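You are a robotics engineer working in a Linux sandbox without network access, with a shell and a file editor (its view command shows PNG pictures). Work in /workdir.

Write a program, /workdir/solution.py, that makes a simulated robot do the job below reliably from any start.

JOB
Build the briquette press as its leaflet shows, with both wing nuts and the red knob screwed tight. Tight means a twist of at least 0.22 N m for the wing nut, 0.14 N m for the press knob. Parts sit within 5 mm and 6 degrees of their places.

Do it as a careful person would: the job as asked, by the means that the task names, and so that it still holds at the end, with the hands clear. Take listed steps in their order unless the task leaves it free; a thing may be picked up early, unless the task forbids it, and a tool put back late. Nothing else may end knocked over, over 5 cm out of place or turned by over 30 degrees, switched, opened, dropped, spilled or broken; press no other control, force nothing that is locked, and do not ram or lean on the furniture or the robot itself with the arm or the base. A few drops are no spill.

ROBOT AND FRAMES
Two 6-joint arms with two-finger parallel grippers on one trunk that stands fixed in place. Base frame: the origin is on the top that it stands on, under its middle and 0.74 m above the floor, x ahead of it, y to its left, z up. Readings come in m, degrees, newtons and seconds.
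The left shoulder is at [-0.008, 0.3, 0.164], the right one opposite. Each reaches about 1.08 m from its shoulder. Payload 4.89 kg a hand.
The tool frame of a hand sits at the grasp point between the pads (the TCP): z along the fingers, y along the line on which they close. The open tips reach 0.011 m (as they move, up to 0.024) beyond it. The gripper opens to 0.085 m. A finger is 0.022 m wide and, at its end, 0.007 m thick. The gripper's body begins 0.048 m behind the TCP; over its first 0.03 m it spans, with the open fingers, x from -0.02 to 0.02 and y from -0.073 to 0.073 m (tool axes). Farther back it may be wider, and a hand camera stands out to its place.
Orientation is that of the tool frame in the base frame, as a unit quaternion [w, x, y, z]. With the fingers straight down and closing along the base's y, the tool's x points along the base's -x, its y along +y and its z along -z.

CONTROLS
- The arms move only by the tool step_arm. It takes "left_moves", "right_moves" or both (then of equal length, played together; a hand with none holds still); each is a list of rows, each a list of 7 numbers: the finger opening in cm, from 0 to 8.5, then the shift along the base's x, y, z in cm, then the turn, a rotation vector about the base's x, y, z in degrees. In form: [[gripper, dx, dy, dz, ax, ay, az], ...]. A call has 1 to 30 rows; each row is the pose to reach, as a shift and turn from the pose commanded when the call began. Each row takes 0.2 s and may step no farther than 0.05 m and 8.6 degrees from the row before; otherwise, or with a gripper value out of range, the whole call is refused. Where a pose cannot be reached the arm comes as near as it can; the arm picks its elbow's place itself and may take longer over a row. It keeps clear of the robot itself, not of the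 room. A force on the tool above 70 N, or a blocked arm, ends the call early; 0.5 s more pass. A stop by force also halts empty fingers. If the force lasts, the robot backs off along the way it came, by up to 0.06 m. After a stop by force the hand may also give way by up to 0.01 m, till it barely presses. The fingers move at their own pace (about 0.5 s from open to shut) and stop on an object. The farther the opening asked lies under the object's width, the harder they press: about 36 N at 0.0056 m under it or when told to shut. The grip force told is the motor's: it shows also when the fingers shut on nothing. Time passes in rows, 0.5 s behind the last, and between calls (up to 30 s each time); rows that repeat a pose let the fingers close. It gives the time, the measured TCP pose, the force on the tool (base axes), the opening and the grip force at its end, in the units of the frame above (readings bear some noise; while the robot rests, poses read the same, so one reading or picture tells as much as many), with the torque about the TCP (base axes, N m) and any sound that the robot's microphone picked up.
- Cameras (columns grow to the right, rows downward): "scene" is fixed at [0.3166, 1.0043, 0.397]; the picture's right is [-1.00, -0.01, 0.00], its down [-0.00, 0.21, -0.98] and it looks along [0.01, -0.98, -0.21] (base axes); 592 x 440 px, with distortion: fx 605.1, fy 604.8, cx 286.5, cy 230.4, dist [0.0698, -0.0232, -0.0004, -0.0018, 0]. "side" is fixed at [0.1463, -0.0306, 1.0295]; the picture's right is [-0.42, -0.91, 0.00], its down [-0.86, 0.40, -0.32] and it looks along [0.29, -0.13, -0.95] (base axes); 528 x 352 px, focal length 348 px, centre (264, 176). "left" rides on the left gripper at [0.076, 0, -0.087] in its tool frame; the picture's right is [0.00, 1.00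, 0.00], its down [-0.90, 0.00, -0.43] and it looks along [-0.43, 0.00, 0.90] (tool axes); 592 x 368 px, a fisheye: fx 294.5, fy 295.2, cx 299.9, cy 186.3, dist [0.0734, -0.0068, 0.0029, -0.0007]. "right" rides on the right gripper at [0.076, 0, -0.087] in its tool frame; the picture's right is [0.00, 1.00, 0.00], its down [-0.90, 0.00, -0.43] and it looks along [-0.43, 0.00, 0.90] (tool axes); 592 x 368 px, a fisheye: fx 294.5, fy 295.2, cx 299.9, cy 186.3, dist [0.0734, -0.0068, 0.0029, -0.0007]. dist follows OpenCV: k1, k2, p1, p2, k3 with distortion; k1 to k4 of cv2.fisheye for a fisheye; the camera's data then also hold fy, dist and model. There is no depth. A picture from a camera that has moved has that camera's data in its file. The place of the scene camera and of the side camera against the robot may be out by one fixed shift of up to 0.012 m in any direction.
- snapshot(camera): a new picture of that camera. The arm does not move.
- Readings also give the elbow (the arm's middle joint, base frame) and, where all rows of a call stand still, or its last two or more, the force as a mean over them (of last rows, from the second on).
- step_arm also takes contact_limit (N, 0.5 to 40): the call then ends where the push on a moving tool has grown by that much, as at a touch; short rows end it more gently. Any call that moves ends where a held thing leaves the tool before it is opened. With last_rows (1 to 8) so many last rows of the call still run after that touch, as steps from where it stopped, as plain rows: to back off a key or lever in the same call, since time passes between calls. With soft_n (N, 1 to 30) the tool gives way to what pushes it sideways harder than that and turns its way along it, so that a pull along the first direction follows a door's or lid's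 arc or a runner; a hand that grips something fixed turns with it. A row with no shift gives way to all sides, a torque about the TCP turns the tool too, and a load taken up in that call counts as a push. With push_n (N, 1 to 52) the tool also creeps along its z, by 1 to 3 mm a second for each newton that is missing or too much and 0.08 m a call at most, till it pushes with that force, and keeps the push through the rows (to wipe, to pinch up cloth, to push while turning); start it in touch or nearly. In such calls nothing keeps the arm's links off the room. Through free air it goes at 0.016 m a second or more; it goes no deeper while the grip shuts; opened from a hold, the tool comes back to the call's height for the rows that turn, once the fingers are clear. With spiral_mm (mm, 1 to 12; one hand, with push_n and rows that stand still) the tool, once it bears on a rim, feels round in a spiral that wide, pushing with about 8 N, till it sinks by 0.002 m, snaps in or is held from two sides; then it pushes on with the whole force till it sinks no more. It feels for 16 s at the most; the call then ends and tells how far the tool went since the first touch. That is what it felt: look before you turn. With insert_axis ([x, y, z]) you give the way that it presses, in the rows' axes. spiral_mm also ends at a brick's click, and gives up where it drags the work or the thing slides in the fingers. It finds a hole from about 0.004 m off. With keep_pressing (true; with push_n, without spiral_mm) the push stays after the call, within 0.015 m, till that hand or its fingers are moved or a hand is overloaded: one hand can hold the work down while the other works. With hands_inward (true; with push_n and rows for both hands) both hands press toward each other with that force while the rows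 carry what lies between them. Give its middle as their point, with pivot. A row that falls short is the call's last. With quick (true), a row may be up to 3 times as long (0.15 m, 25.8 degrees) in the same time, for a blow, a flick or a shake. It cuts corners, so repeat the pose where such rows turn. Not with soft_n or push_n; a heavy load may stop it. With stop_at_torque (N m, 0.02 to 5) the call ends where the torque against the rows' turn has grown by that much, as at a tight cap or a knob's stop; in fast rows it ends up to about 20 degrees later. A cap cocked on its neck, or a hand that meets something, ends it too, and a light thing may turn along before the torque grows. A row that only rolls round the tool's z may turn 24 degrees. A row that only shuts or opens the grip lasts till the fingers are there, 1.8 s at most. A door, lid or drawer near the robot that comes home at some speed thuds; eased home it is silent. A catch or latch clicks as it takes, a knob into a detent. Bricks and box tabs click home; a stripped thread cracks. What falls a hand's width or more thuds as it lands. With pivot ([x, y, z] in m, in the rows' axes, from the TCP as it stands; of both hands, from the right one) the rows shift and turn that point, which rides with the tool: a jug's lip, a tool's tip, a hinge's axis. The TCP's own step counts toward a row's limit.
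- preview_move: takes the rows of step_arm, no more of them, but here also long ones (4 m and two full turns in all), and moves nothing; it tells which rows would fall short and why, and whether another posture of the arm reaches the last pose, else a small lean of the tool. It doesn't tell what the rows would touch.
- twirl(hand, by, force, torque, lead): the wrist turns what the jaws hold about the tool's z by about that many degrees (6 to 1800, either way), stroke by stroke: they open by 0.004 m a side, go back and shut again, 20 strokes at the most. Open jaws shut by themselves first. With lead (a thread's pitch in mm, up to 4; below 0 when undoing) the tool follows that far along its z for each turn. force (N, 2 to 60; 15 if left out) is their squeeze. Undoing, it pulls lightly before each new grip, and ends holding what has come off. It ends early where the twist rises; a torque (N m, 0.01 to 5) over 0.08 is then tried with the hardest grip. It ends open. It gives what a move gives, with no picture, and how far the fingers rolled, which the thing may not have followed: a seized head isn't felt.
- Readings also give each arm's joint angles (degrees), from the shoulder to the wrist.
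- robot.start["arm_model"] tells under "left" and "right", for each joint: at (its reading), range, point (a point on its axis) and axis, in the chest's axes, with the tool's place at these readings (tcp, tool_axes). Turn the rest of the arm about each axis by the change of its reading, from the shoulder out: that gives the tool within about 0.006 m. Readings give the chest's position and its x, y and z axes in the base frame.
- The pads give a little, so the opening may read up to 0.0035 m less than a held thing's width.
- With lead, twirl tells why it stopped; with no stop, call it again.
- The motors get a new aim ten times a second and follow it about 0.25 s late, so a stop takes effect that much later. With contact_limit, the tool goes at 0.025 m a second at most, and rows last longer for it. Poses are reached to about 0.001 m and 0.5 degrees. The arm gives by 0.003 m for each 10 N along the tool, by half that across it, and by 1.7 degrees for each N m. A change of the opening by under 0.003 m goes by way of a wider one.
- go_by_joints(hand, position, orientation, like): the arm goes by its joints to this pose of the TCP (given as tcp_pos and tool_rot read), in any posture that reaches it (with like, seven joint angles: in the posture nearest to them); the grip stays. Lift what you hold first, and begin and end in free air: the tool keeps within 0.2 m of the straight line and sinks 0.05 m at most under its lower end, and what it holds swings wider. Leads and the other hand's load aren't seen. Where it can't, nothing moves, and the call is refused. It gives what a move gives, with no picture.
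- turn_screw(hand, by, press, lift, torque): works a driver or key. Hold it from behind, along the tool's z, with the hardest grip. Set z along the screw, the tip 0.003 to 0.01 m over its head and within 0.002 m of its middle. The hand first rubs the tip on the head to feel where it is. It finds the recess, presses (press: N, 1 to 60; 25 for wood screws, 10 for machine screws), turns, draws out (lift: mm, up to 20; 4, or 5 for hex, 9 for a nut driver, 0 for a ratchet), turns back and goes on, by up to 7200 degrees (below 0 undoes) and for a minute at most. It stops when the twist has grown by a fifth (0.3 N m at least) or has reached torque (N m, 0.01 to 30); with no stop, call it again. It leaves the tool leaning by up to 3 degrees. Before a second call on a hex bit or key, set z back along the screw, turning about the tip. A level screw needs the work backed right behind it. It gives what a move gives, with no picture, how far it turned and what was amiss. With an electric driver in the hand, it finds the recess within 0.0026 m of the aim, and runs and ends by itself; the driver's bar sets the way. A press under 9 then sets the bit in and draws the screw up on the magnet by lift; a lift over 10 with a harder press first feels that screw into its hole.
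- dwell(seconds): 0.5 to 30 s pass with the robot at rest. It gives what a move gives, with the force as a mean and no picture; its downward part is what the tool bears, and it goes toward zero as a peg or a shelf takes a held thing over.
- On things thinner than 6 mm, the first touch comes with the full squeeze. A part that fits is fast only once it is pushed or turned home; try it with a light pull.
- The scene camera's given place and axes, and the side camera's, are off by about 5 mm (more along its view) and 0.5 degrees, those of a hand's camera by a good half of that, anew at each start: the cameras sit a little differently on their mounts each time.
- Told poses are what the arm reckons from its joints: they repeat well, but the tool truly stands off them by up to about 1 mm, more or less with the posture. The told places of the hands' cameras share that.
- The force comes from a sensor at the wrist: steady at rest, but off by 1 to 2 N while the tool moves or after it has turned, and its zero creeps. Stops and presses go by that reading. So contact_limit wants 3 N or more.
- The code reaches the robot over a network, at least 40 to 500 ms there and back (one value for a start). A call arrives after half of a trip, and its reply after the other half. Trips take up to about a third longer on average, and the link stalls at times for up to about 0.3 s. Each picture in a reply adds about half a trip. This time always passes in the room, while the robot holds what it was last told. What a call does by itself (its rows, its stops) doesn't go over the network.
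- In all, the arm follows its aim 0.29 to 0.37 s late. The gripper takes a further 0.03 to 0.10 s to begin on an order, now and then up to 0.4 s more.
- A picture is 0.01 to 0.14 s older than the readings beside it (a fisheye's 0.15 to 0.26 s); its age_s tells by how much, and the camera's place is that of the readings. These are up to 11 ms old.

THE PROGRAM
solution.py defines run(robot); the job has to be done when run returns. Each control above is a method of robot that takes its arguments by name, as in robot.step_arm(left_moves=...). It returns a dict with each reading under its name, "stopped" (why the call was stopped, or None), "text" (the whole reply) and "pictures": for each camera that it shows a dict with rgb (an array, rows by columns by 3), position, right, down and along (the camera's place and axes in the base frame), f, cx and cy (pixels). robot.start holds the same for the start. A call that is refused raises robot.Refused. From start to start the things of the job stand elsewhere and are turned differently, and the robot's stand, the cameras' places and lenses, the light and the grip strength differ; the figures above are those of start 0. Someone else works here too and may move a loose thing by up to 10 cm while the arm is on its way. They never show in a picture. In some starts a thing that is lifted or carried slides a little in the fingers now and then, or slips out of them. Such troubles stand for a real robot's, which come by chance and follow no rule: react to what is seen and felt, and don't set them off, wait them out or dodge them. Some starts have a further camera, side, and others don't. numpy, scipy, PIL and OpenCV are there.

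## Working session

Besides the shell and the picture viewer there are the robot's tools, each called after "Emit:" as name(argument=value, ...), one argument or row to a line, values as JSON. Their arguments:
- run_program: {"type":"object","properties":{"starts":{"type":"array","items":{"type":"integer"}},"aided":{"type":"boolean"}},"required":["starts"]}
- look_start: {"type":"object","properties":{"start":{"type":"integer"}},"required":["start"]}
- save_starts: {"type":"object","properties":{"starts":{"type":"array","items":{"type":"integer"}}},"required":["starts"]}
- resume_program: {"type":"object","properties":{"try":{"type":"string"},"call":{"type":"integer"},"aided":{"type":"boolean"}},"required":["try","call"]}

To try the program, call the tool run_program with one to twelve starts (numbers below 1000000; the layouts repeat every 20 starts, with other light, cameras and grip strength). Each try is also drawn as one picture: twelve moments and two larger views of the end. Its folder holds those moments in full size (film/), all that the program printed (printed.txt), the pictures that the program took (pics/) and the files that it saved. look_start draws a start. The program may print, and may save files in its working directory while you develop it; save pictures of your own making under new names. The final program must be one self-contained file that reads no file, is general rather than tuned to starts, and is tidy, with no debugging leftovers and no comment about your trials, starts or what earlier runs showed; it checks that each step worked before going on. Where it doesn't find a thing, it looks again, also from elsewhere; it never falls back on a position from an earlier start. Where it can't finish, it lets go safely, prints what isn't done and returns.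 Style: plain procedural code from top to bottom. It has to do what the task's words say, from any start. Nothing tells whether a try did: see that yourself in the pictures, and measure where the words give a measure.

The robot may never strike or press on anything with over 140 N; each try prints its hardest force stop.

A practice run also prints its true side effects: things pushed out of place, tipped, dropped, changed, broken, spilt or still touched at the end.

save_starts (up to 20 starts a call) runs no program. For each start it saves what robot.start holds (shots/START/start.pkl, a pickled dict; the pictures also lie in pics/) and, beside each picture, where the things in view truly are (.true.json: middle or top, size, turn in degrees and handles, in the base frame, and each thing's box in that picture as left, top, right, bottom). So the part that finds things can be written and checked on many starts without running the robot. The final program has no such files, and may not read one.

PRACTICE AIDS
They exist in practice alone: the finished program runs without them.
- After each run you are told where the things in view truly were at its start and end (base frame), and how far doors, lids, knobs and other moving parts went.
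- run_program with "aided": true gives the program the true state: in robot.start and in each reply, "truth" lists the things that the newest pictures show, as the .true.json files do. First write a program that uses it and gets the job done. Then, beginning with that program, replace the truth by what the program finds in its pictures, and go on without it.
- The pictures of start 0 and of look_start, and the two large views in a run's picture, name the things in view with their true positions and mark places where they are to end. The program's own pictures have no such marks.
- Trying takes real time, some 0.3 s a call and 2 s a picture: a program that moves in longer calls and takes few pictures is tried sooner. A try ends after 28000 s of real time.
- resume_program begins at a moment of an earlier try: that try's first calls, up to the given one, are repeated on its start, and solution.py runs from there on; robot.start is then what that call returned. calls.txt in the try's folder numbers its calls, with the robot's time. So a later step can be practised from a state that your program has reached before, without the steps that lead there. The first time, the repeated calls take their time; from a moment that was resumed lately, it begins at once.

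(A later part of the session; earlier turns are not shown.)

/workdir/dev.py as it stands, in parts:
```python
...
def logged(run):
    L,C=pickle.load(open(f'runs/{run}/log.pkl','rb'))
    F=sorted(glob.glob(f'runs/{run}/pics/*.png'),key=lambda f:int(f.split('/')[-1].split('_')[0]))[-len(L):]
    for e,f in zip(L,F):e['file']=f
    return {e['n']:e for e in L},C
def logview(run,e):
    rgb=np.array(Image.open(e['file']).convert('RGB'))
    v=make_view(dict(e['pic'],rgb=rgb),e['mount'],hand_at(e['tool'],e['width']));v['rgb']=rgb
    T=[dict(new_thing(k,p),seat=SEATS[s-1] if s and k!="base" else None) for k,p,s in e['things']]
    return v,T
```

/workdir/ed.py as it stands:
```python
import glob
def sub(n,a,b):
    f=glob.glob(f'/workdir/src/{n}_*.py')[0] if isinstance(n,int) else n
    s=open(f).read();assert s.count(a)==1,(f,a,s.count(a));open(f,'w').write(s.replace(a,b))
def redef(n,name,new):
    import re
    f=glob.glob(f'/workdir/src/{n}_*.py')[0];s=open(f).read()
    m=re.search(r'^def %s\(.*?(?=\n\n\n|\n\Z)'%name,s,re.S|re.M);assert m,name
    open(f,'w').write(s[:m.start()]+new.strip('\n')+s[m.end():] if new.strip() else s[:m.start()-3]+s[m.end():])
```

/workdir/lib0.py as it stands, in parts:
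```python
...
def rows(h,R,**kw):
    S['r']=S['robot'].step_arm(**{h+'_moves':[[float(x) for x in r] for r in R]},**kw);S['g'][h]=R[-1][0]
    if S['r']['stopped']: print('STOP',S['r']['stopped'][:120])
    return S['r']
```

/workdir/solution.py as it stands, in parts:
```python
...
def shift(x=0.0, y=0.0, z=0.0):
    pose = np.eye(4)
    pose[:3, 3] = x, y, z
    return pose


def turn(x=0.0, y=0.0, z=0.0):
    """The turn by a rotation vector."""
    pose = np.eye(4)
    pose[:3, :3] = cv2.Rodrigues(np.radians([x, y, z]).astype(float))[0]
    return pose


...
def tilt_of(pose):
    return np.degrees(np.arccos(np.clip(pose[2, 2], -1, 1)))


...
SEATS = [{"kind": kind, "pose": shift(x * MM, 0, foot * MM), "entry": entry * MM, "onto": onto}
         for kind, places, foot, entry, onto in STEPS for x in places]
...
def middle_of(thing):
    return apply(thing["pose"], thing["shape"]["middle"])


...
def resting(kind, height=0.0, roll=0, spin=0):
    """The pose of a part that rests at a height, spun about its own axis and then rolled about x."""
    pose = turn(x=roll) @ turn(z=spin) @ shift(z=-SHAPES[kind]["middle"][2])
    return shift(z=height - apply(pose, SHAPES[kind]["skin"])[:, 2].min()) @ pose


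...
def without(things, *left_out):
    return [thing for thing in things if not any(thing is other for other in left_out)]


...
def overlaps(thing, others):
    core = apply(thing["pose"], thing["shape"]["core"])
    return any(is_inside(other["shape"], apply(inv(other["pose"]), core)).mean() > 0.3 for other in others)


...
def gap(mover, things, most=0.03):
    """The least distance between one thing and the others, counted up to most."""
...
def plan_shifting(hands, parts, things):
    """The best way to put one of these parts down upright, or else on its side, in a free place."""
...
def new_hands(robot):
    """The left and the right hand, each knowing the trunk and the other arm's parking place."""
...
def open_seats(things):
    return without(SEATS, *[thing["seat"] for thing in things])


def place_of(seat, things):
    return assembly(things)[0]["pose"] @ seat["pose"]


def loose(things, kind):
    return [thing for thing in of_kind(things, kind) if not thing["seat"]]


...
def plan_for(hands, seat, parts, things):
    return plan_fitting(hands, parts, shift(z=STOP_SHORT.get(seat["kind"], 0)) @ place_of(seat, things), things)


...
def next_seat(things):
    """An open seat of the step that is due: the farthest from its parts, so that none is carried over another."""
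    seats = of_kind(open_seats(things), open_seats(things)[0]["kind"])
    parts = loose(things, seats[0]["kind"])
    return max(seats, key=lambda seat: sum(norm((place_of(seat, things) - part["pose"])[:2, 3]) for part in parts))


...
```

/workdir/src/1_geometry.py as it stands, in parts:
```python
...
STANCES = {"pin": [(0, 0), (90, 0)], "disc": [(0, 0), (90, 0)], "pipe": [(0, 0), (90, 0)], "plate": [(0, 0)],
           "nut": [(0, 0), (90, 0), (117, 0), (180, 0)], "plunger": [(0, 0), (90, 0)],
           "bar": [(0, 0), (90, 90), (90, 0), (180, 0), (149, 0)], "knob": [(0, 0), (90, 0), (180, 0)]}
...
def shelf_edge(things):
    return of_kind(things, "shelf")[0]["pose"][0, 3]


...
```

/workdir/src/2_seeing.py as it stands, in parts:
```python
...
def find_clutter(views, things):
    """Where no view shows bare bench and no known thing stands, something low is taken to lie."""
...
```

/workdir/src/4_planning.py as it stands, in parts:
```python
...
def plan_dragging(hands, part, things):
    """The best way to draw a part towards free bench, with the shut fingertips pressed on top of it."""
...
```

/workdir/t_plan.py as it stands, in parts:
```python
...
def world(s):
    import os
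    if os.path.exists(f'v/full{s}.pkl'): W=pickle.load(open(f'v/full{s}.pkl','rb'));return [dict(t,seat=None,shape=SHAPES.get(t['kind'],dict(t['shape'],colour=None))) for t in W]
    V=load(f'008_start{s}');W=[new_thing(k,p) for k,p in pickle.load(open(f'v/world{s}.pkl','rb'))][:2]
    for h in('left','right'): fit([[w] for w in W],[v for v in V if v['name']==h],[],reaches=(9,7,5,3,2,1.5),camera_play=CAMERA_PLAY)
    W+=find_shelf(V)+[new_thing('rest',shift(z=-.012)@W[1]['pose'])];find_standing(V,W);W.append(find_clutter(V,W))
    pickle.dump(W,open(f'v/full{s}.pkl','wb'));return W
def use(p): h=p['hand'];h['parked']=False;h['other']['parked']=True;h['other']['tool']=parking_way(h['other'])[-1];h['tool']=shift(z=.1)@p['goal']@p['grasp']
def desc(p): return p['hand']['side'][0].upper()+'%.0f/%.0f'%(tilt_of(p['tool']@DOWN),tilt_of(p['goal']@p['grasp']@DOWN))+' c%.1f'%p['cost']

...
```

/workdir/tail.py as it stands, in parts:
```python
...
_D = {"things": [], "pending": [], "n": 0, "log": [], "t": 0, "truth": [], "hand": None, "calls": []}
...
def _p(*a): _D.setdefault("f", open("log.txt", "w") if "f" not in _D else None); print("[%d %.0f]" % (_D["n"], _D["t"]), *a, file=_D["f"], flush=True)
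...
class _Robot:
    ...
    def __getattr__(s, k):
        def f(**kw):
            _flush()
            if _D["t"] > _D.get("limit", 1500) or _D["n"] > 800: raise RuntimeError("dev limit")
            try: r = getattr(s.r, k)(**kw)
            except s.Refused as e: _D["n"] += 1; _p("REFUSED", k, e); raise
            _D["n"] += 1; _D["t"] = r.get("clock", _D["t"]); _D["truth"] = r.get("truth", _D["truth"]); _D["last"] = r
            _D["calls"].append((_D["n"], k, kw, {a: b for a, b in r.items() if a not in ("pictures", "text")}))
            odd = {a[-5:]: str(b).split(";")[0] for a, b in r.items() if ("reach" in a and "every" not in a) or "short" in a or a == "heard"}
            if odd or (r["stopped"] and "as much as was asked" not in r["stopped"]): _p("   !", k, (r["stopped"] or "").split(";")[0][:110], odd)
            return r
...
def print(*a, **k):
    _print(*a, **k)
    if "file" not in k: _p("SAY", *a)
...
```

```bash
cd /workdir && cat > mkworld.py <<'E'
from dev import *
import os
for f in sorted(glob.glob('runs/0*/log.pkl'),reverse=True):
    run=f.split('/')[1];s=int(run[9:])%20
    if os.path.exists(f'v/full{s}.pkl') or int(run[:3])<17:continue
    L,C=logged(run);first=sorted(L)
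    if len(first)<17:continue
    T0=logview(run,L[first[15]])[1];m=L[first[15]]['mount']
    if len(T0)!=21:continue
    T0.append(find_clutter([logview(run,dict(L[n],mount=m))[0] for n in first[5:15]],T0));pickle.dump(T0,open(f'v/full{s}.pkl','wb'))
E
python mkworld.py; A=($(ls v/full*.pkl | tr -dc '0-9\n' | sort -n)); echo ${A[@]}
export OMP_NUM_THREADS=1 OPENBLAS_NUM_THREADS=1; python t_plan.py ${A[@]:0:9} > v/o1.txt 2>&1 & python t_plan.py ${A[@]:9} > v/o2.txt 2>&1; wait; cat v/o1.txt v/o2.txt | cut -c1-250
```

```text
0 1 2 3 4 5 6 7 8 9 10 11 12 13 14 16 17 18 19
0 22 cpu 26 dis Rc8.0|dis Rc8.4|dis Rc8.0|[shift bar R30/30 c17.1 w8 [522. -70.]->[336. 116.]]|nut Rc9.9|nut Lc8.3|plu Lc4.9|plu Rc6.7|bar Rc6.8
1 22 cpu 29 dis Rc8.0|dis Rc7.7|dis Rc8.1|[shift bar R10/10 c14.6 w8 [ 521. -132.]->[360. 140.]]|[shift nut R40/40 c9.7 w18 [ 156. -315.]->[ 192. -172.]]|[shift nut R10/10 c6.4 w18 [ 337. -440.]->[ 168. -148.]]|bar Rc6.6
2 22 cpu 19 dis Rc7.9|dis Rc7.8|dis Rc7.7|[shift bar R10/10 c13.6 w8 [ 511. -177.]->[312. 140.]]|nut Lc8.5|nut Lc9.3|plu Lc4.8|plu Lc4.0|plu Rc7.2|bar Rc6.8
3 22 cpu 23 dis Rc8.0|dis Rc8.4|dis Rc8.4|[shift bar R10/10 c14.4 w8 [ 515. -170.]->[336.  92.]]|nut Lc7.8|nut Lc5.1|plu Lc5.2|plu Rc6.2|bar Rc6.7
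4 22 cpu 24 pin Rc6.2|dis Rc8.4|dis Rc8.2|dis Rc8.6|[shift bar R10/10 c12.1 w8 [505. -67.]->[360. 116.]]|nut Rc7.5|nut Lc7.9|plu Lc5.2|plu Rc6.8|bar Rc6.6
5 22 cpu 24 dis Rc8.5|dis Rc7.9|dis Rc8.2|[shift bar R10/10 c13.5 w8 [ 500. -229.]->[312.  92.]]|nut Lc8.1|[shift nut L10/10 c10.0 w42 [ 160. -348.]->[ 144. -148.]]|nut Lc6.0|plu Lc4.9|plu Rc6.6|bar Rc6.4
6 22 cpu 24 dis Rc8.2|dis Rc7.5|dis Rc8.2|[shift bar R30/30 c16.2 w8 [ 523. -159.]->[360. 116.]]|nut Lc7.9|nut Lc4.6|plu Lc5.0|plu Lc4.2|plu Rc6.8|bar Rc6.8
7 22 cpu 21 dis Rc7.7|dis Rc7.3|dis Rc7.9|[shift bar R10/10 c12.8 w8 [516. -89.]->[360. 140.]]|nut Lc8.1|nut Rc13.0|bar Rc6.8
8 22 cpu 25 dis Rc8.0|dis Rc7.8|dis Rc8.7|[shift bar R30/30 c16.5 w8 [ 519. -199.]->[312.  92.]]|nut Lc10.1|[shift nut L20/20 c6.2 w18 [ 148. -302.]->[ 144. -148.]]|nut Lc6.2|plu Lc5.4|plu Rc6.2|bar Rc6.5
9 22 cpu 34 dis Rc8.2|dis Rc7.8|dis Rc8.9|[shift bar R10/10 c13.1 w8 [ 498. -147.]->[312. 116.]]|nut Rc7.7|nut Lc6.6|plu Lc5.1|plu Lc4.1|plu Lc4.0|bar Lc6.6
10 22 cpu 23 dis Rc7.9|dis Rc7.8|dis Rc7.4|[shift bar R10/10 c13.5 w8 [ 503. -230.]->[336. 116.]]|nut Lc9.8|[shift nut L10/10 c4.3 w18 [ 168. -333.]->[ 144. -148.]]|nut Lc5.1|plu Lc5.0|plu Rc6.9|bar Rc6.5
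11 22 cpu 22 dis Rc7.8|dis Rc7.6|dis Rc7.5|[shift bar R10/10 c11.4 w8 [ 494. -141.]->[312.  92.]]|nut Lc8.2|nut Lc9.1|plu Lc4.8|plu Rc6.9|bar Rc6.6
12 22 cpu 21 dis Rc7.9|dis Rc7.4|dis Rc7.7|[shift bar R20/20 c16.4 w8 [ 513. -225.]->[360. 140.]]|nut Lc8.6|nut Lc4.6|plu Lc5.2|plu Rc7.0|bar Rc6.7
13 22 cpu 26 dis Rc7.9|dis Rc7.5|dis Rc7.6|[shift bar R10/10 c12.8 w8 [ 507. -124.]->[336. 116.]]|nut Rc6.5|nut Lc6.8|plu Lc4.5|plu Lc4.0|plu Rc7.1|bar Rc6.8
14 22 cpu 25 dis Rc8.1|dis Rc7.9|dis Rc7.6|[shift bar R20/20 c15.7 w8 [ 514. -130.]->[312. 116.]]|nut Lc8.3|[shift nut L10/10 c5.9 w18 [ 186. -354.]->[ 144. -148.]]|nut Lc5.1|plu Lc4.4|plu Lc4.3|plu Rc6.8|bar Rc6.7
16 22 cpu 23 dis Rc8.2|dis Rc7.7|dis Rc7.9|[shift bar R10/10 c16.4 w8 [ 530. -173.]->[360. 140.]]|nut Lc8.2|nut Lc8.0|plu Lc5.0|plu Lc4.3|plu Rc7.3|bar Rc6.5
17 22 cpu 25 pin Rc7.9|dis Rc8.3|dis Rc7.5|dis Rc7.6|[shift bar R10/10 c12.9 w8 [ 505. -138.]->[360. 116.]]|nut Lc11.6|nut Lc8.0|plu Lc5.2|plu Rc6.6|bar Rc6.4
18 22 cpu 26 dis Rc7.8|dis Rc7.6|dis Rc7.5|[shift bar R10/10 c13.1 w8 [ 501. -155.]->[336.  92.]]|nut Lc7.8|[shift nut L10/10 c6.5 w18 [ 301. -437.]->[ 168. -148.]]|nut Lc5.1|plu Lc4.7|plu Lc4.0|plu Rc6.9|bar Rc6.8
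19 22 cpu 24 dis Rc8.0|dis Rc7.6|dis Rc8.4|[shift bar R10/10 c12.7 w8 [ 497. -106.]->[360. 140.]]|nut Lc8.8|nut Lc11.6|plu Lc4.7|plu Lc4.0|plu Rc6.5|bar Rc6.5
```

```bash
cd /workdir && cat > inject.py <<'E'
_play = play
_D["dropped"] = []; _D["limit"] = 3000; _D["calls_limit"] = 1500
def play(hand, rows, **options):
    if "rng" not in _D: _D["rng"] = np.random.default_rng(int(hand["robot"].start["pictures"]["left"]["rgb"].sum()))
    load = hand["load"]
    if load and not options and len(rows) > 7 and "tossed" not in load and abs(rows[-1][3]) + abs(rows[-1][2]) > 2:
        load["tossed"] = True; kind = load["part"]["kind"]; key = (kind, len(open_seats(_D["things"])))
        if key not in _D["dropped"]:
            _D["dropped"].append(key)
            if _D["rng"].random() < _CHANCE.get(kind, 0):
                k = int(_D["rng"].integers(1, 6) if kind == "pin" else _D["rng"].integers(5, 12)); rows = [list(r) for r in (rows + [rows[-1]] * 9)[:k + 3]]
                for r in rows[k:]: r[0] = min(8.5, 100 * hand["width"] + 1)
                rows += [[0] + rows[-1][1:]] * 3
                _p("INJECT", kind, "row", k, (hand["tool"][:3, 3] * 1000 + np.array(rows[k][1:4]) * 10))
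    return _play(hand, rows, **options)
_CHANCE = {"pin": .4, "disc": .2, "pipe": .3, "plate": .6, "nut": .4, "plunger": .4, "bar": .5, "knob": .9}
E
python - <<'E'
from ed import *
sub('tail.py','_D["n"] > 800','_D["n"] > _D.get("calls_limit", 1100)')
sub('tail.py','_D.get("limit", 1500)','_D.get("limit", 2400)')
E
cat > build.sh <<'E'
#!/bin/sh
cd /workdir; cat src/[1-8]_*.py > solution.py; [ "$1" = final ] || cat tail.py $1 >> solution.py; python -c "import ast;ast.parse(open('solution.py').read())"
E
rm exp_drop.py; ./build.sh inject.py
cat > t_drop.py <<'E'
from t_plan import *
kinds=sys.argv[2:];seed0=int(sys.argv[1])
for seed in range(seed0,seed0+(1 if len(kinds)==1 else 8)):
  for kind in kinds:
    rng=np.random.default_rng([seed,len(kind)]);s=int(rng.choice([0,1,2,3,4,5,6,7,8,9,10,11,12,13,14,16,17,18,19]));W=world(s);hand=new_hands(R);hand[0]['parked']=True;o=[];t0=time.process_time()
    idx=rng.choice([i for i,x in enumerate(SEATS) if x['kind']==kind])
    for i in range(idx):
        seat=next_seat(W);p=loose(W,seat['kind'])[0];p['pose']=place_of(seat,W);p['seat']=seat
        if i==8: loose(W,'bar')[0]['pose']=shift(.336,.116)
    seat=next_seat(W);part=loose(W,kind)[0];home=part['pose'][:3,3]*[1,1,0];W=without(W,*loose(W,kind)[1:])
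    ways=[w for w in STANCES[kind][kind!='plate':] if (kind,w) not in (('bar',(90,90)),('bar',(180,0)))]
    while 1:
        at=home+rng.uniform(0,.7)*(place_of(seat,W)[:3,3]*[1,1,0]-home)+rng.normal(size=3)*[.05,.05,0]
        part['pose']=shift(*at)@turn(z=rng.uniform(0,360))@resting(kind,*ways[rng.integers(len(ways))])
        if gap(part,without(W,part))>0 and not overlaps(part,without(W,part)) and at[0]<shelf_edge(W) and at[1]>-.49:break
    o.append(f'{(middle_of(part)*1000).round()} t{tilt_of(part["pose"]):.0f}')
    for k in range(6):
        p=plan_for(hand,seat,[part],W)
        if p:o.append('FIT '+desc(p));break
        p=plan_shifting(hand,[part],W) or plan_dragging(hand,part,W)
        if not p:o.append('STUCK');break
        part['pose']=p['goal'];use(p);o.append(f'{"shift" if p["width"] else "drag"} {desc(p).split()[0]} w{p["width"]*1000:.0f}>{(middle_of(part)[:2]*1000).round()}t{tilt_of(part["pose"]):.0f}')
    else:o.append('LOOP')
    print(seed,kind,s,'cpu %.0f'%(time.process_time()-t0),'|'.join(o),flush=True)
E
export OMP_NUM_THREADS=1 OPENBLAS_NUM_THREADS=1; timeout 560 python t_drop.py 0 pin pipe plate knob > v/o1.txt 2>&1 & timeout 560 python t_drop.py 0 nut plunger bar disc > v/o2.txt 2>&1; wait; sort -s -k2,2 v/o1.txt v/o2.txt | tr -d '.' | tr -s ' ' | cut -c1-200
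```

```text
0 bar 9 cpu 2 [297 6 15] t149|shift R49/50 w36>[240 44]t90|FIT R40/50 c145
1 bar 8 cpu 13 [282 67 18] t90|shift R40/50 w22>[288 68]t90|FIT R50/40 c139
2 bar 19 cpu 9 [268 78 18] t90|shift R50/40 w8>[240 140]t0|FIT R0/0 c72
3 bar 5 cpu 2 [324 53 15] t149|shift L42/60 w36>[264 68]t90|FIT L40/50 c143
4 bar 4 cpu 2 [355 50 15] t149|shift L49/50 w36>[384 92]t90|FIT L60/30 c144
5 bar 19 cpu 2 [325 121 15] t149|shift R49/50 w36>[336 140]t90|FIT R50/40 c144
6 bar 1 cpu 2 [336 12 15] t149|shift R42/60 w36>[264 44]t90|FIT L60/30 c151
7 bar 13 cpu 5 [319 51 18] t90|shift R40/50 w8>[264 116]t0|FIT R0/0 c71
0 disc 8 cpu 2 [193 58 17] t90|FIT R40/50 c142
1 disc 11 cpu 5 [237 -7 17] t90|shift R20/0 w36>[192 20]t90|FIT R40/50 c116
2 disc 16 cpu 7 [287 -91 17] t90|drag R0/0 w0>[290 -82]t90|shift R30/0 w36>[ 144 -124]t90|FIT R60/30 c181
3 disc 0 cpu 3 [352 -0 17] t90|FIT R40/50 c138
4 disc 7 cpu 2 [260 23 17] t90|FIT R40/50 c141
5 disc 13 cpu 2 [318 78 17] t90|FIT R30/60 c188
6 disc 4 cpu 0 [341 117 17] t90|FIT L60/30 c259
7 disc 10 cpu 0 [270 48 17] t90|FIT R60/30 c209
0 knob 8 cpu 16 [ 433 -317 21] t90|shift R40/40 w22>[ 408 -388]t90|shift R31/60 w42>[ 408 -388]t0|FIT R0/0 c27
1 knob 11 cpu 13 [ 428 -346 19] t180|shift R40/50 w42>[ 432 -388]t90|shift R60/30 w42>[ 432 -388]t0|FIT R0/0 c28
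2 knob 16 cpu 10 [ 394 -301 20] t180|shift R30/60 w42>[ 360 -364]t90|shift R60/30 w42>[ 408 -364]t0|FIT R0/0 c27
3 knob 0 cpu 14 [ 495 -355 20] t180|shift R40/50 w42>[ 432 -388]t90|shift R48/50 w42>[ 432 -364]t0|FIT R0/0 c28
4 knob 7 cpu 5 [ 314 -357 21] t90|shift R60/30 w42>[ 336 -364]t0|FIT R0/0 c30
5 knob 13 cpu 1 [ 328 -286 21] t90|shift R62/30 w42>[ 360 -388]t0|FIT R0/0 c29
6 knob 4 cpu 10 [ 308 -194 20] t180|shift R40/50 w42>[ 144 -148]t90|shift L60/30 w42>[ 144 -148]t0|FIT L0/0 c28
7 knob 10 cpu 6 [ 290 -351 21] t90|shift R53/40 w42>[ 144 -148]t0|FIT R0/0 c35
0 nut 9 cpu 9 [ 234 -252 9] t90|shift R0/27 w42>[ 144 -148]t117|shift R7/20 w42>[ 144 -148]t90|shift L60/30 w42>[ 144 -148]t0|FIT L0/0 c57
1 nut 8 cpu 12 [ 165 -383 13] t180|shift L20/20 w18>[ 144 -148]t180|shift L30/60 w42>[ 144 -148]t90|shift L50/40 w42>[ 144 -124]t0|FIT L0/0 c57
2 nut 19 cpu 78 [ 330 -173 9] t90|STUCK
3 nut 5 cpu 14 [ 206 -356 8] t117|shift L7/20 w42>[ 168 -148]t90|shift L40/50 w42>[ 168 -124]t0|FIT L0/0 c57
4 nut 4 cpu 12 [ 235 -366 9] t90|shift L10/10 w42>[ 144 -148]t90|shift R50/40 w42>[ 144 -124]t0|FIT R0/0 c60
5 nut 19 cpu 16 [ 216 -351 8] t117|shift L7/20 w42>[ 168 -148]t90|shift L50/40 w42>[ 168 -148]t0|FIT L0/0 c57
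6 nut 1 cpu 1 [ 411 -459 8] t117|drag R0/0 w0>[ 459 -447]t117|STUCK
7 nut 13 cpu 13 [ 396 -329 9] t90|drag R20/20 w0>[ 366 -392]t90|shift L30/60 w42>[ 168 -148]t0|FIT L0/0 c60
0 pin 9 cpu 62 [531 86 5] t90|STUCK
1 pin 8 cpu 3 [509 -51 5] t90|shift R10/10 w10>[216 140]t90|FIT L60/30 c145
2 pin 19 cpu 60 [536 -26 5] t90|drag R0/0 w0>[500 -8]t90|drag R0/0 w0>[477 11]t90|shift R10/10 w10>[192 44]t90|FIT R40/50 c110
3 pin 5 cpu 2 [500 -57 5] t90|shift R10/10 w10>[ 168 -124]t90|FIT R60/30 c132
4 pin 4 cpu 20 [545 53 5] t90|drag R0/0 w0>[470 26]t90|shift R30/30 w10>[192 140]t90|FIT L60/30 c165
5 pin 19 cpu 43 [436 -0 5] t90|drag R0/0 w0>[432 19]t90|FIT R30/60 c129
6 pin 1 cpu 1 [468 -17 5] t90|FIT R40/50 c141
7 pin 13 cpu 3 [482 33 5] t90|shift R0/0 w10>[264 116]t90|FIT R60/30 c110
0 pipe 8 cpu 2 [485 -33 21] t90|FIT R48/50 c247
1 pipe 11 cpu 3 [323 94 20] t90|FIT R40/50 c148
2 pipe 16 cpu 0 [404 117 21] t90|FIT L64/30 c255
3 pipe 0 cpu 0 [359 164 20] t90|FIT L60/30 c125
4 pipe 7 cpu 0 [296 111 21] t90|FIT L62/30 c208
5 pipe 13 cpu 1 [384 76 21] t90|FIT R60/30 c118
6 pipe 4 cpu 3 [422 22 21] t90|FIT R30/60 c166
7 pipe 10 cpu 0 [385 28 21] t90|FIT R62/30 c182
0 plate 13 cpu 7 [ 210 -138 5] t0|drag R0/0 w0>[ 133 -117]t0|FIT R0/0 c41
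1 plate 16 cpu 0 [ 154 -116 5] t0|FIT R0/0 c31
2 plate 14 cpu 0 [ 139 -101 5] t0|FIT R0/0 c32
3 plate 0 cpu 0 [ 147 -153 5] t0|FIT R0/0 c32
4 plate 2 cpu 0 [126 -67 5] t0|FIT R20/20 c87
5 plate 9 cpu 10 [ 201 -116 5] t0|drag R0/0 w0>[ 116 -201]t0|FIT L0/0 c56
6 plate 8 cpu 8 [ 319 -107 5] t0|drag R0/0 w0>[294 -64]t0|FIT R0/0 c67
7 plate 10 cpu 1 [ 140 -159 5] t0|FIT R0/0 c30
0 plunger 16 cpu 6 [ 507 -281 17] t90|shift R31/30 w34>[ 336 -364]t90|FIT L30/60 c159
1 plunger 14 cpu 0 [ 400 -344 17] t90|FIT R30/60 c116
2 plunger 12 cpu 2 [ 489 -379 17] t90|FIT R30/60 c151
3 plunger 10 cpu 2 [ 276 -330 17] t90|FIT R36/60 c195
4 plunger 17 cpu 6 [ 417 -327 17] t90|shift R31/60 w34>[ 432 -364]t0|FIT R0/0 c44
5 plunger 5 cpu 13 [ 333 -412 17] t90|shift R30/60 w34>[144 -76]t0|FIT R0/0 c52
6 plunger 16 cpu 1 [ 368 -383 17] t90|FIT R30/60 c141
7 plunger 1 cpu 11 [ 479 -273 17] t90|shift R30/60 w34>[ 360 -364]t0|FIT R0/0 c55
```

Emit:
run_program(
  starts=[42,43,45,49,50,53],
  aided=true,
)

```text
start 42: the program ran to its end; ended at 535 s after 213 calls; force stops 0; side effects: none; picture: runs/021_start42/film.png
truly, at the start (base frame, m): press base middle [0.373, -0.11, 0.054], turned -88.0 degrees; core pin middle [0.505, 0.152, 0.055], turned -90.0 degrees; ejector disc middle [0.177, 0.051, 0.008], turned -106.0 degrees; press pipe middle [0.352, 0.152, 0.038], turned -104.0 degrees; hollow plunger middle [0.323, -0.286, 0.056], turned -92.0 degrees; core pin middle [0.505, 0.108, 0.055], turned -90.0 degrees; ejector disc middle [0.231, 0.163, 0.008], turned -60.0 degrees; press pipe middle [0.498, -0.009, 0.038], turned -77.0 degrees; hollow plunger middle [0.347, -0.446, 0.056], turned -72.0 degrees; core pin middle [0.505, 0.064, 0.055], turned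 -90.0 degrees; ejector disc middle [0.424, 0.064, 0.008], turned -94.0 degrees; press pipe middle [0.418, 0.126, 0.038], turned -95.0 degrees; hollow plunger middle [0.382, -0.299, 0.056], turned -108.0 degrees; guide plate middle [0.227, -0.125, 0.017], turned -89.0 degrees; press bar middle [0.513, -0.177, 0.016], turned -79.0 degrees; wing nut middle [0.26, -0.335, 0.013], turned -61.0 degrees
truly, at the end (base frame, m): press base middle [0.373, -0.11, 0.054], turned -88.0 degrees; core pin middle [0.373, -0.11, 0.054], turned -98.0 degrees; ejector disc middle [0.177, 0.051, 0.008], turned -106.0 degrees; press pipe middle [0.352, 0.152, 0.038], turned -104.0 degrees; hollow plunger middle [0.323, -0.286, 0.056], turned -92.0 degrees; core pin middle [0.376, -0.174, 0.054], turned -108.0 degrees; ejector disc middle [0.231, 0.163, 0.008], turned -60.0 degrees; press pipe middle [0.498, -0.01, 0.038], turned -77.0 degrees; hollow plunger middle [0.347, -0.446, 0.056], turned -72.0 degrees; core pin middle [0.356, 0.102, 0.005], turned 155.0 degrees; ejector disc middle [0.414, 0.067, 0.008], turned -90.0 degrees; press pipe middle [0.418, 0.126, 0.038], turned -95.0 degrees; hollow plunger middle [0.382, -0.299, 0.056], turned -108.0 degrees; guide plate middle [0.227, -0.125, 0.017], turned -89.0 degrees; press bar middle [0.513, -0.177, 0.016], turned -79.0 degrees; wing nut middle [0.26, -0.335, 0.013], turned -61.0 degrees
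Trouble with a pin: it left the fingers.
Trouble with a pin: there is no room to grip it.
Trouble with a pin: it left the fingers.
Trouble with a pin: none is in sight.
Trouble with a pin: a part is not where it was seen before.
Trouble with a pin: the arm fell short.
Trouble with a pin: the arm fell short.
Trouble with a pin: the arm fell short.
Trouble with a pin: the arm fell short.
Trouble with a pin: the arm fell short.
Trouble with a pin: the arm fell short.
Trouble with a pin: the arm fell short.
Not fitted: pin, disc, disc, disc, pipe, pipe, pipe, plate, nut, nut, plunger, plunger, plunger, bar, knob
t 535.0 calls 213 cpu 197

start 43: the program ran to its end; ended at 1681 s after 585 calls; force stops 0; side effects: none; picture: runs/021_start43/film.png
truly, at the start (base frame, m): press base middle [0.379, -0.154, 0.054], turned -96.0 degrees; core pin middle [0.512, 0.094, 0.055], turned -91.0 degrees; ejector disc middle [0.137, -0.02, 0.008], turned -69.0 degrees; press pipe middle [0.348, 0.135, 0.038], turned -71.0 degrees; hollow plunger middle [0.5, -0.298, 0.056], turned -92.0 degrees; core pin middle [0.511, 0.05, 0.055], turned -91.0 degrees; ejector disc middle [0.159, 0.116, 0.008], turned -122.0 degrees; press pipe middle [0.422, 0.05, 0.038], turned -64.0 degrees; hollow plunger middle [0.393, -0.441, 0.056], turned -90.0 degrees; core pin middle [0.51, 0.006, 0.055], turned -91.0 degrees; ejector disc middle [0.313, 0.051, 0.008], turned -89.0 degrees; press pipe middle [0.45, 0.17, 0.038], turned -75.0 degrees; hollow plunger middle [0.457, -0.363, 0.056], turned -90.0 degrees; guide plate middle [0.226, -0.158, 0.017], turned -84.0 degrees; press bar middle [0.515, -0.17, 0.016], turned -109.0 degrees; wing nut middle [0.221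, -0.34, 0.013], turned -77.0 degrees
truly, at the end (base frame, m): press base middle [0.379, -0.154, 0.054], turned -96.0 degrees; core pin middle [0.386, -0.091, 0.054], turned -103.0 degrees; ejector disc middle [0.386, -0.09, 0.032], turned -45.0 degrees; press pipe middle [0.378, -0.154, 0.062], turned -96.0 degrees; hollow plunger middle [0.5, -0.298, 0.056], turned -92.0 degrees; core pin middle [0.379, -0.154, 0.054], turned -106.0 degrees; ejector disc middle [0.378, -0.154, 0.032], turned -127.0 degrees; press pipe middle [0.372, -0.218, 0.062], turned -80.0 degrees; hollow plunger middle [0.393, -0.441, 0.056], turned -90.0 degrees; core pin middle [0.372, -0.218, 0.054], turned -106.0 degrees; ejector disc middle [0.372, -0.217, 0.032], turned -135.0 degrees; press pipe middle [0.386, -0.091, 0.062], turned -103.0 degrees; hollow plunger middle [0.457, -0.363, 0.056], turned -90.0 degrees; guide plate middle [0.379, -0.155, 0.094], turned -96.0 degrees; press bar middle [0.337, 0.091, 0.016], turned 0.0 degrees; wing nut middle [0.286, -0.224, 0.013], turned -65.0 degrees
Trouble with a pin: it left the fingers.
Trouble with a pin: it left the fingers.
Trouble with a bar: it left the fingers.
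Trouble with a bar: it left the fingers.
Trouble with a plate: it left the fingers.
Trouble with a nut: it left the fingers.
Trouble with a nut: the arm fell short.
Trouble with a nut: the arm fell short.
Trouble with a nut: the arm fell short.
Trouble with a nut: the arm fell short.
Trouble with a nut: the arm fell short.
Trouble with a nut: the arm fell short.
Trouble with a nut: the arm fell short.
Trouble with a nut: the arm fell short.
Trouble with a nut: the arm fell short.
Trouble with a nut: the arm fell short.
Trouble with a nut: the arm fell short.
Not fitted: nut, nut, plunger, plunger, plunger, bar, knob
t 1680.4 calls 585 cpu 273

start 45: the program ran to its end; ended at 1457 s after 566 calls; force stops 0; side effects: none; picture: runs/021_start45/film.png
truly, at the start (base frame, m): press base middle [0.38, -0.155, 0.054], turned -84.0 degrees; core pin middle [0.498, 0.105, 0.055], turned -103.0 degrees; ejector disc middle [0.161, 0.003, 0.008], turned -54.0 degrees; press pipe middle [0.311, 0.162, 0.038], turned -93.0 degrees; hollow plunger middle [0.396, -0.343, 0.056], turned -87.0 degrees; core pin middle [0.489, 0.062, 0.055], turned -103.0 degrees; ejector disc middle [0.188, 0.132, 0.008], turned -110.0 degrees; press pipe middle [0.402, 0.066, 0.038], turned -98.0 degrees; hollow plunger middle [0.403, -0.428, 0.056], turned -79.0 degrees; core pin middle [0.479, 0.019, 0.055], turned -103.0 degrees; ejector disc middle [0.247, 0.072, 0.008], turned -98.0 degrees; press pipe middle [0.392, 0.131, 0.038], turned -75.0 degrees; hollow plunger middle [0.509, -0.436, 0.056], turned -62.0 degrees; guide plate middle [0.262, -0.13, 0.017], turned -88.0 degrees; press bar middle [0.501, -0.229, 0.016], turned -75.0 degrees; wing nut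 middle [0.22, -0.345, 0.013], turned -47.0 degrees
truly, at the end (base frame, m): press base middle [0.38, -0.155, 0.054], turned -84.0 degrees; core pin middle [0.38, -0.155, 0.054], turned -114.0 degrees; ejector disc middle [0.379, -0.155, 0.032], turned -69.0 degrees; press pipe middle [0.38, -0.155, 0.062], turned -127.0 degrees; hollow plunger middle [0.396, -0.343, 0.056], turned -87.0 degrees; core pin middle [0.387, -0.219, 0.054], turned -124.0 degrees; ejector disc middle [0.375, -0.092, 0.032], turned -148.0 degrees; press pipe middle [0.376, -0.092, 0.062], turned 142.0 degrees; hollow plunger middle [0.403, -0.428, 0.056], turned -79.0 degrees; core pin middle [0.374, -0.092, 0.054], turned -22.0 degrees; ejector disc middle [0.386, -0.219, 0.032], turned -130.0 degrees; press pipe middle [0.386, -0.219, 0.062], turned -110.0 degrees; hollow plunger middle [0.509, -0.436, 0.056], turned -62.0 degrees; guide plate middle [0.296, -0.16, 0.014], turned -90.0 degrees; press bar middle [0.311, 0.092, 0.016], turned 0.0 degrees; wing nut middle [0.22, -0.345, 0.013], turned -47.0 degrees
Trouble with a pin: it left the fingers.
Trouble with a pipe: it left the fingers.
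Trouble with a pipe: the fingers met something on the way down.
Trouble with a bar: it left the fingers.
Trouble with a plate: it left the fingers.
Trouble with a plate: there is no room to grip it.
Trouble with a plate: there is no room to grip it.
Not fitted: plate, nut, nut, plunger, plunger, plunger, bar, knob
t 1457.3 calls 566 cpu 484

start 49: the program ran to its end; ended at 403 s after 148 calls; force stops 0; side effects: none; picture: runs/021_start49/film.png
truly, at the start (base frame, m): press base middle [0.376, -0.12, 0.054], turned -97.0 degrees; core pin middle [0.49, 0.107, 0.055], turned -87.0 degrees; ejector disc middle [0.229, 0.079, 0.008], turned -104.0 degrees; press pipe middle [0.333, 0.142, 0.038], turned -107.0 degrees; hollow plunger middle [0.475, -0.332, 0.056], turned -55.0 degrees; core pin middle [0.492, 0.063, 0.055], turned -87.0 degrees; ejector disc middle [0.166, 0.051, 0.008], turned -80.0 degrees; press pipe middle [0.409, 0.065, 0.038], turned -86.0 degrees; hollow plunger middle [0.342, -0.311, 0.056], turned -115.0 degrees; core pin middle [0.495, 0.019, 0.055], turned -87.0 degrees; ejector disc middle [0.348, 0.077, 0.008], turned -97.0 degrees; press pipe middle [0.418, 0.135, 0.038], turned -103.0 degrees; hollow plunger middle [0.399, -0.298, 0.056], turned -89.0 degrees; guide plate middle [0.216, -0.137, 0.017], turned -74.0 degrees; press bar middle [0.497, -0.146, 0.016], turned -98.0 degrees; wing nut middle [0.204, -0.323, 0.013], turned -46.0 degrees
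truly, at the end (base frame, m): press base middle [0.376, -0.12, 0.054], turned -97.0 degrees; core pin middle [0.438, 0.001, 0.005], turned -4.0 degrees; ejector disc middle [0.229, 0.079, 0.008], turned -104.0 degrees; press pipe middle [0.333, 0.142, 0.038], turned -107.0 degrees; hollow plunger middle [0.475, -0.332, 0.056], turned -55.0 degrees; core pin middle [0.369, -0.184, 0.054], turned -106.0 degrees; ejector disc middle [0.166, 0.051, 0.008], turned -80.0 degrees; press pipe middle [0.409, 0.065, 0.038], turned -86.0 degrees; hollow plunger middle [0.342, -0.311, 0.056], turned -115.0 degrees; core pin middle [0.474, -0.144, 0.005], turned -10.0 degrees; ejector disc middle [0.348, 0.077, 0.008], turned -97.0 degrees; press pipe middle [0.418, 0.135, 0.038], turned -103.0 degrees; hollow plunger middle [0.399, -0.298, 0.056], turned -89.0 degrees; guide plate middle [0.216, -0.137, 0.017], turned -74.0 degrees; press bar middle [0.498, -0.147, 0.016], turned -99.0 degrees; wing nut middle [0.204, -0.323, 0.013], turned -46.0 degrees
Trouble with a pin: it left the fingers.
Trouble with a pin: it left the fingers.
Trouble with a pin: the fingers did not close on it.
Trouble with a pin: there is no room to grip it.
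Trouble with a pin: there is no room to grip it.
Trouble with a pin: there is no room to grip it.
Not fitted: pin, pin, disc, disc, disc, pipe, pipe, pipe, plate, nut, nut, plunger, plunger, plunger, bar, knob
t 402.6 calls 148 cpu 321

start 50: the program ran to its end; ended at 1251 s after 454 calls; force stops 0; side effects: none; picture: runs/021_start50/film.png
truly, at the start (base frame, m): press base middle [0.386, -0.161, 0.054], turned -97.0 degrees; core pin middle [0.503, 0.079, 0.055], turned -84.0 degrees; ejector disc middle [0.138, -0.079, 0.008], turned -121.0 degrees; press pipe middle [0.319, 0.175, 0.038], turned -96.0 degrees; hollow plunger middle [0.401, -0.357, 0.056], turned -99.0 degrees; core pin middle [0.507, 0.035, 0.055], turned -84.0 degrees; ejector disc middle [0.247, 0.078, 0.008], turned -59.0 degrees; press pipe middle [0.429, 0.022, 0.038], turned -104.0 degrees; hollow plunger middle [0.312, -0.45, 0.056], turned -98.0 degrees; core pin middle [0.512, -0.009, 0.055], turned -84.0 degrees; ejector disc middle [0.309, 0.043, 0.008], turned -75.0 degrees; press pipe middle [0.409, 0.13, 0.038], turned -108.0 degrees; hollow plunger middle [0.523, -0.424, 0.056], turned -89.0 degrees; guide plate middle [0.231, -0.15, 0.017], turned -99.0 degrees; press bar middle [0.503, -0.229, 0.016], turned -92.0 degrees; wing nut middle [0.169, -0.333, 0.013], turned -77.0 degrees
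truly, at the end (base frame, m): press base middle [0.386, -0.161, 0.054], turned -97.0 degrees; core pin middle [0.387, -0.161, 0.054], turned -97.0 degrees; ejector disc middle [0.378, -0.224, 0.032], turned -162.0 degrees; press pipe middle [0.395, -0.098, 0.062], turned -122.0 degrees; hollow plunger middle [0.401, -0.357, 0.056], turned -99.0 degrees; core pin middle [0.378, -0.224, 0.054], turned -108.0 degrees; ejector disc middle [0.395, -0.097, 0.032], turned -89.0 degrees; press pipe middle [0.379, -0.225, 0.062], turned -136.0 degrees; hollow plunger middle [0.312, -0.45, 0.056], turned -98.0 degrees; core pin middle [0.394, -0.098, 0.054], turned 12.0 degrees; ejector disc middle [0.387, -0.162, 0.032], turned -102.0 degrees; press pipe middle [0.387, -0.161, 0.062], turned -130.0 degrees; hollow plunger middle [0.523, -0.424, 0.056], turned -89.0 degrees; guide plate middle [0.278, -0.257, 0.005], turned -95.0 degrees; press bar middle [0.336, 0.114, 0.016], turned -30.0 degrees; wing nut middle [0.169, -0.333, 0.013], turned -77.0 degrees
Trouble with a pin: it left the fingers.
Trouble with a disc: the fingers did not close on it.
Trouble with a pipe: it left the fingers.
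Trouble with a plate: it left the fingers.
Trouble with a plate: there is no room to grip it.
Trouble with a plate: there is no room to grip it.
Trouble with a plate: there is no room to grip it.
Not fitted: plate, nut, nut, plunger, plunger, plunger, bar, knob
t 1250.8 calls 454 cpu 611

start 53: the program ran to its end; ended at 1715 s after 683 calls; force stops 0; side effects: press rammer on the floor; picture: runs/021_start53/film.png
truly, at the start (base frame, m): press base middle [0.392, -0.137, 0.054], turned -87.0 degrees; core pin middle [0.506, 0.132, 0.055], turned -80.0 degrees; ejector disc middle [0.241, 0.037, 0.008], turned -82.0 degrees; press pipe middle [0.341, 0.171, 0.038], turned -117.0 degrees; hollow plunger middle [0.505, -0.275, 0.056], turned -64.0 degrees; core pin middle [0.514, 0.089, 0.055], turned -80.0 degrees; ejector disc middle [0.174, 0.047, 0.008], turned -69.0 degrees; press pipe middle [0.431, 0.052, 0.038], turned -75.0 degrees; hollow plunger middle [0.44, -0.322, 0.056], turned -53.0 degrees; core pin middle [0.522, 0.046, 0.055], turned -80.0 degrees; ejector disc middle [0.364, 0.054, 0.008], turned -90.0 degrees; press pipe middle [0.439, 0.142, 0.038], turned -107.0 degrees; hollow plunger middle [0.417, -0.453, 0.056], turned -93.0 degrees; guide plate middle [0.245, -0.135, 0.017], turned -75.0 degrees; press bar middle [0.506, -0.125, 0.016], turned -79.0 degrees; wing nut middle [0.193, -0.309, 0.013], turned -92.0 degrees
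truly, at the end (base frame, m): press base middle [0.392, -0.138, 0.054], turned -87.0 degrees; core pin middle [0.389, -0.074, 0.054], turned -87.0 degrees; ejector disc middle [0.393, -0.138, 0.032], turned -122.0 degrees; press pipe middle [0.389, -0.074, 0.062], turned -131.0 degrees; hollow plunger middle [0.709, -0.392, 0.017], turned -23.0 degrees; core pin middle [0.392, -0.138, 0.054], turned -87.0 degrees; ejector disc middle [0.389, -0.074, 0.032], turned -105.0 degrees; press pipe middle [0.396, -0.202, 0.062], turned -72.0 degrees; hollow plunger middle [0.389, -0.075, 0.096], turned 85.0 degrees; core pin middle [0.396, -0.202, 0.054], turned -102.0 degrees; ejector disc middle [0.396, -0.201, 0.032], turned -91.0 degrees; press pipe middle [0.393, -0.138, 0.062], turned -134.0 degrees; hollow plunger middle [0.366, -0.553, -0.723], turned -3.0 degrees; guide plate middle [0.392, -0.138, 0.094], turned 93.0 degrees; press bar middle [0.336, 0.116, 0.016], turned 0.0 degrees; wing nut middle [0.386, -0.024, 0.112], turned -69.0 degrees
Trouble with a pin: it left the fingers.
Trouble with a pipe: it left the fingers.
Trouble with a bar: it left the fingers.
Trouble with a plate: it left the fingers.
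Trouble with a nut: it left the fingers.
Trouble with a plunger: it left the fingers.
Trouble with a plunger: none is in sight.
Trouble with a plunger: none is in sight.
Trouble with a plunger: none is in sight.
Not fitted: plunger, plunger, bar, knob
t 1714.8 calls 683 cpu 428
```

```bash
cd /workdir && ls && wc -l src/* && ls runs | tail -12
```

```text
a.py
ba.py
build.sh
calls.py
cam.py
col.py
crop.py
dev.py
ed.py
exp.py
exp_fall.py
exp_nut.py
inject.py
layouts.py
lib0.py
meas.pkl
meas.py
mkworld.py
pics
runs
sheet.py
shots
show.py
solution.py
src
src_v019
start0
t_bar.py
t_bar2.py
t_close.py
t_disc.py
t_drop.py
t_fall.py
t_fallpic.py
t_ld2.py
t_load.py
t_low.py
t_noise.py
t_nut.py
t_pinpic.py
t_pipe.py
t_plan.py
t_shelf.py
t_shelf2.py
t_show.py
t_stat.py
t_survey.py
t_sv.py
t_tumble.py
t_tw.py
t_wing.py
tail.py
v
z2.py
zoom.py
  283 src/1_geometry.py
  462 src/2_seeing.py
  128 src/3_room.py
  220 src/4_planning.py
  322 src/5_moving.py
  237 src/6_handling.py
  155 src/7_job.py
 1807 total
020_start40
020_start41
020_start44
020_start47
020_start51
020_start58
021_start42
021_start43
021_start45
021_start49
021_start50
021_start53
```

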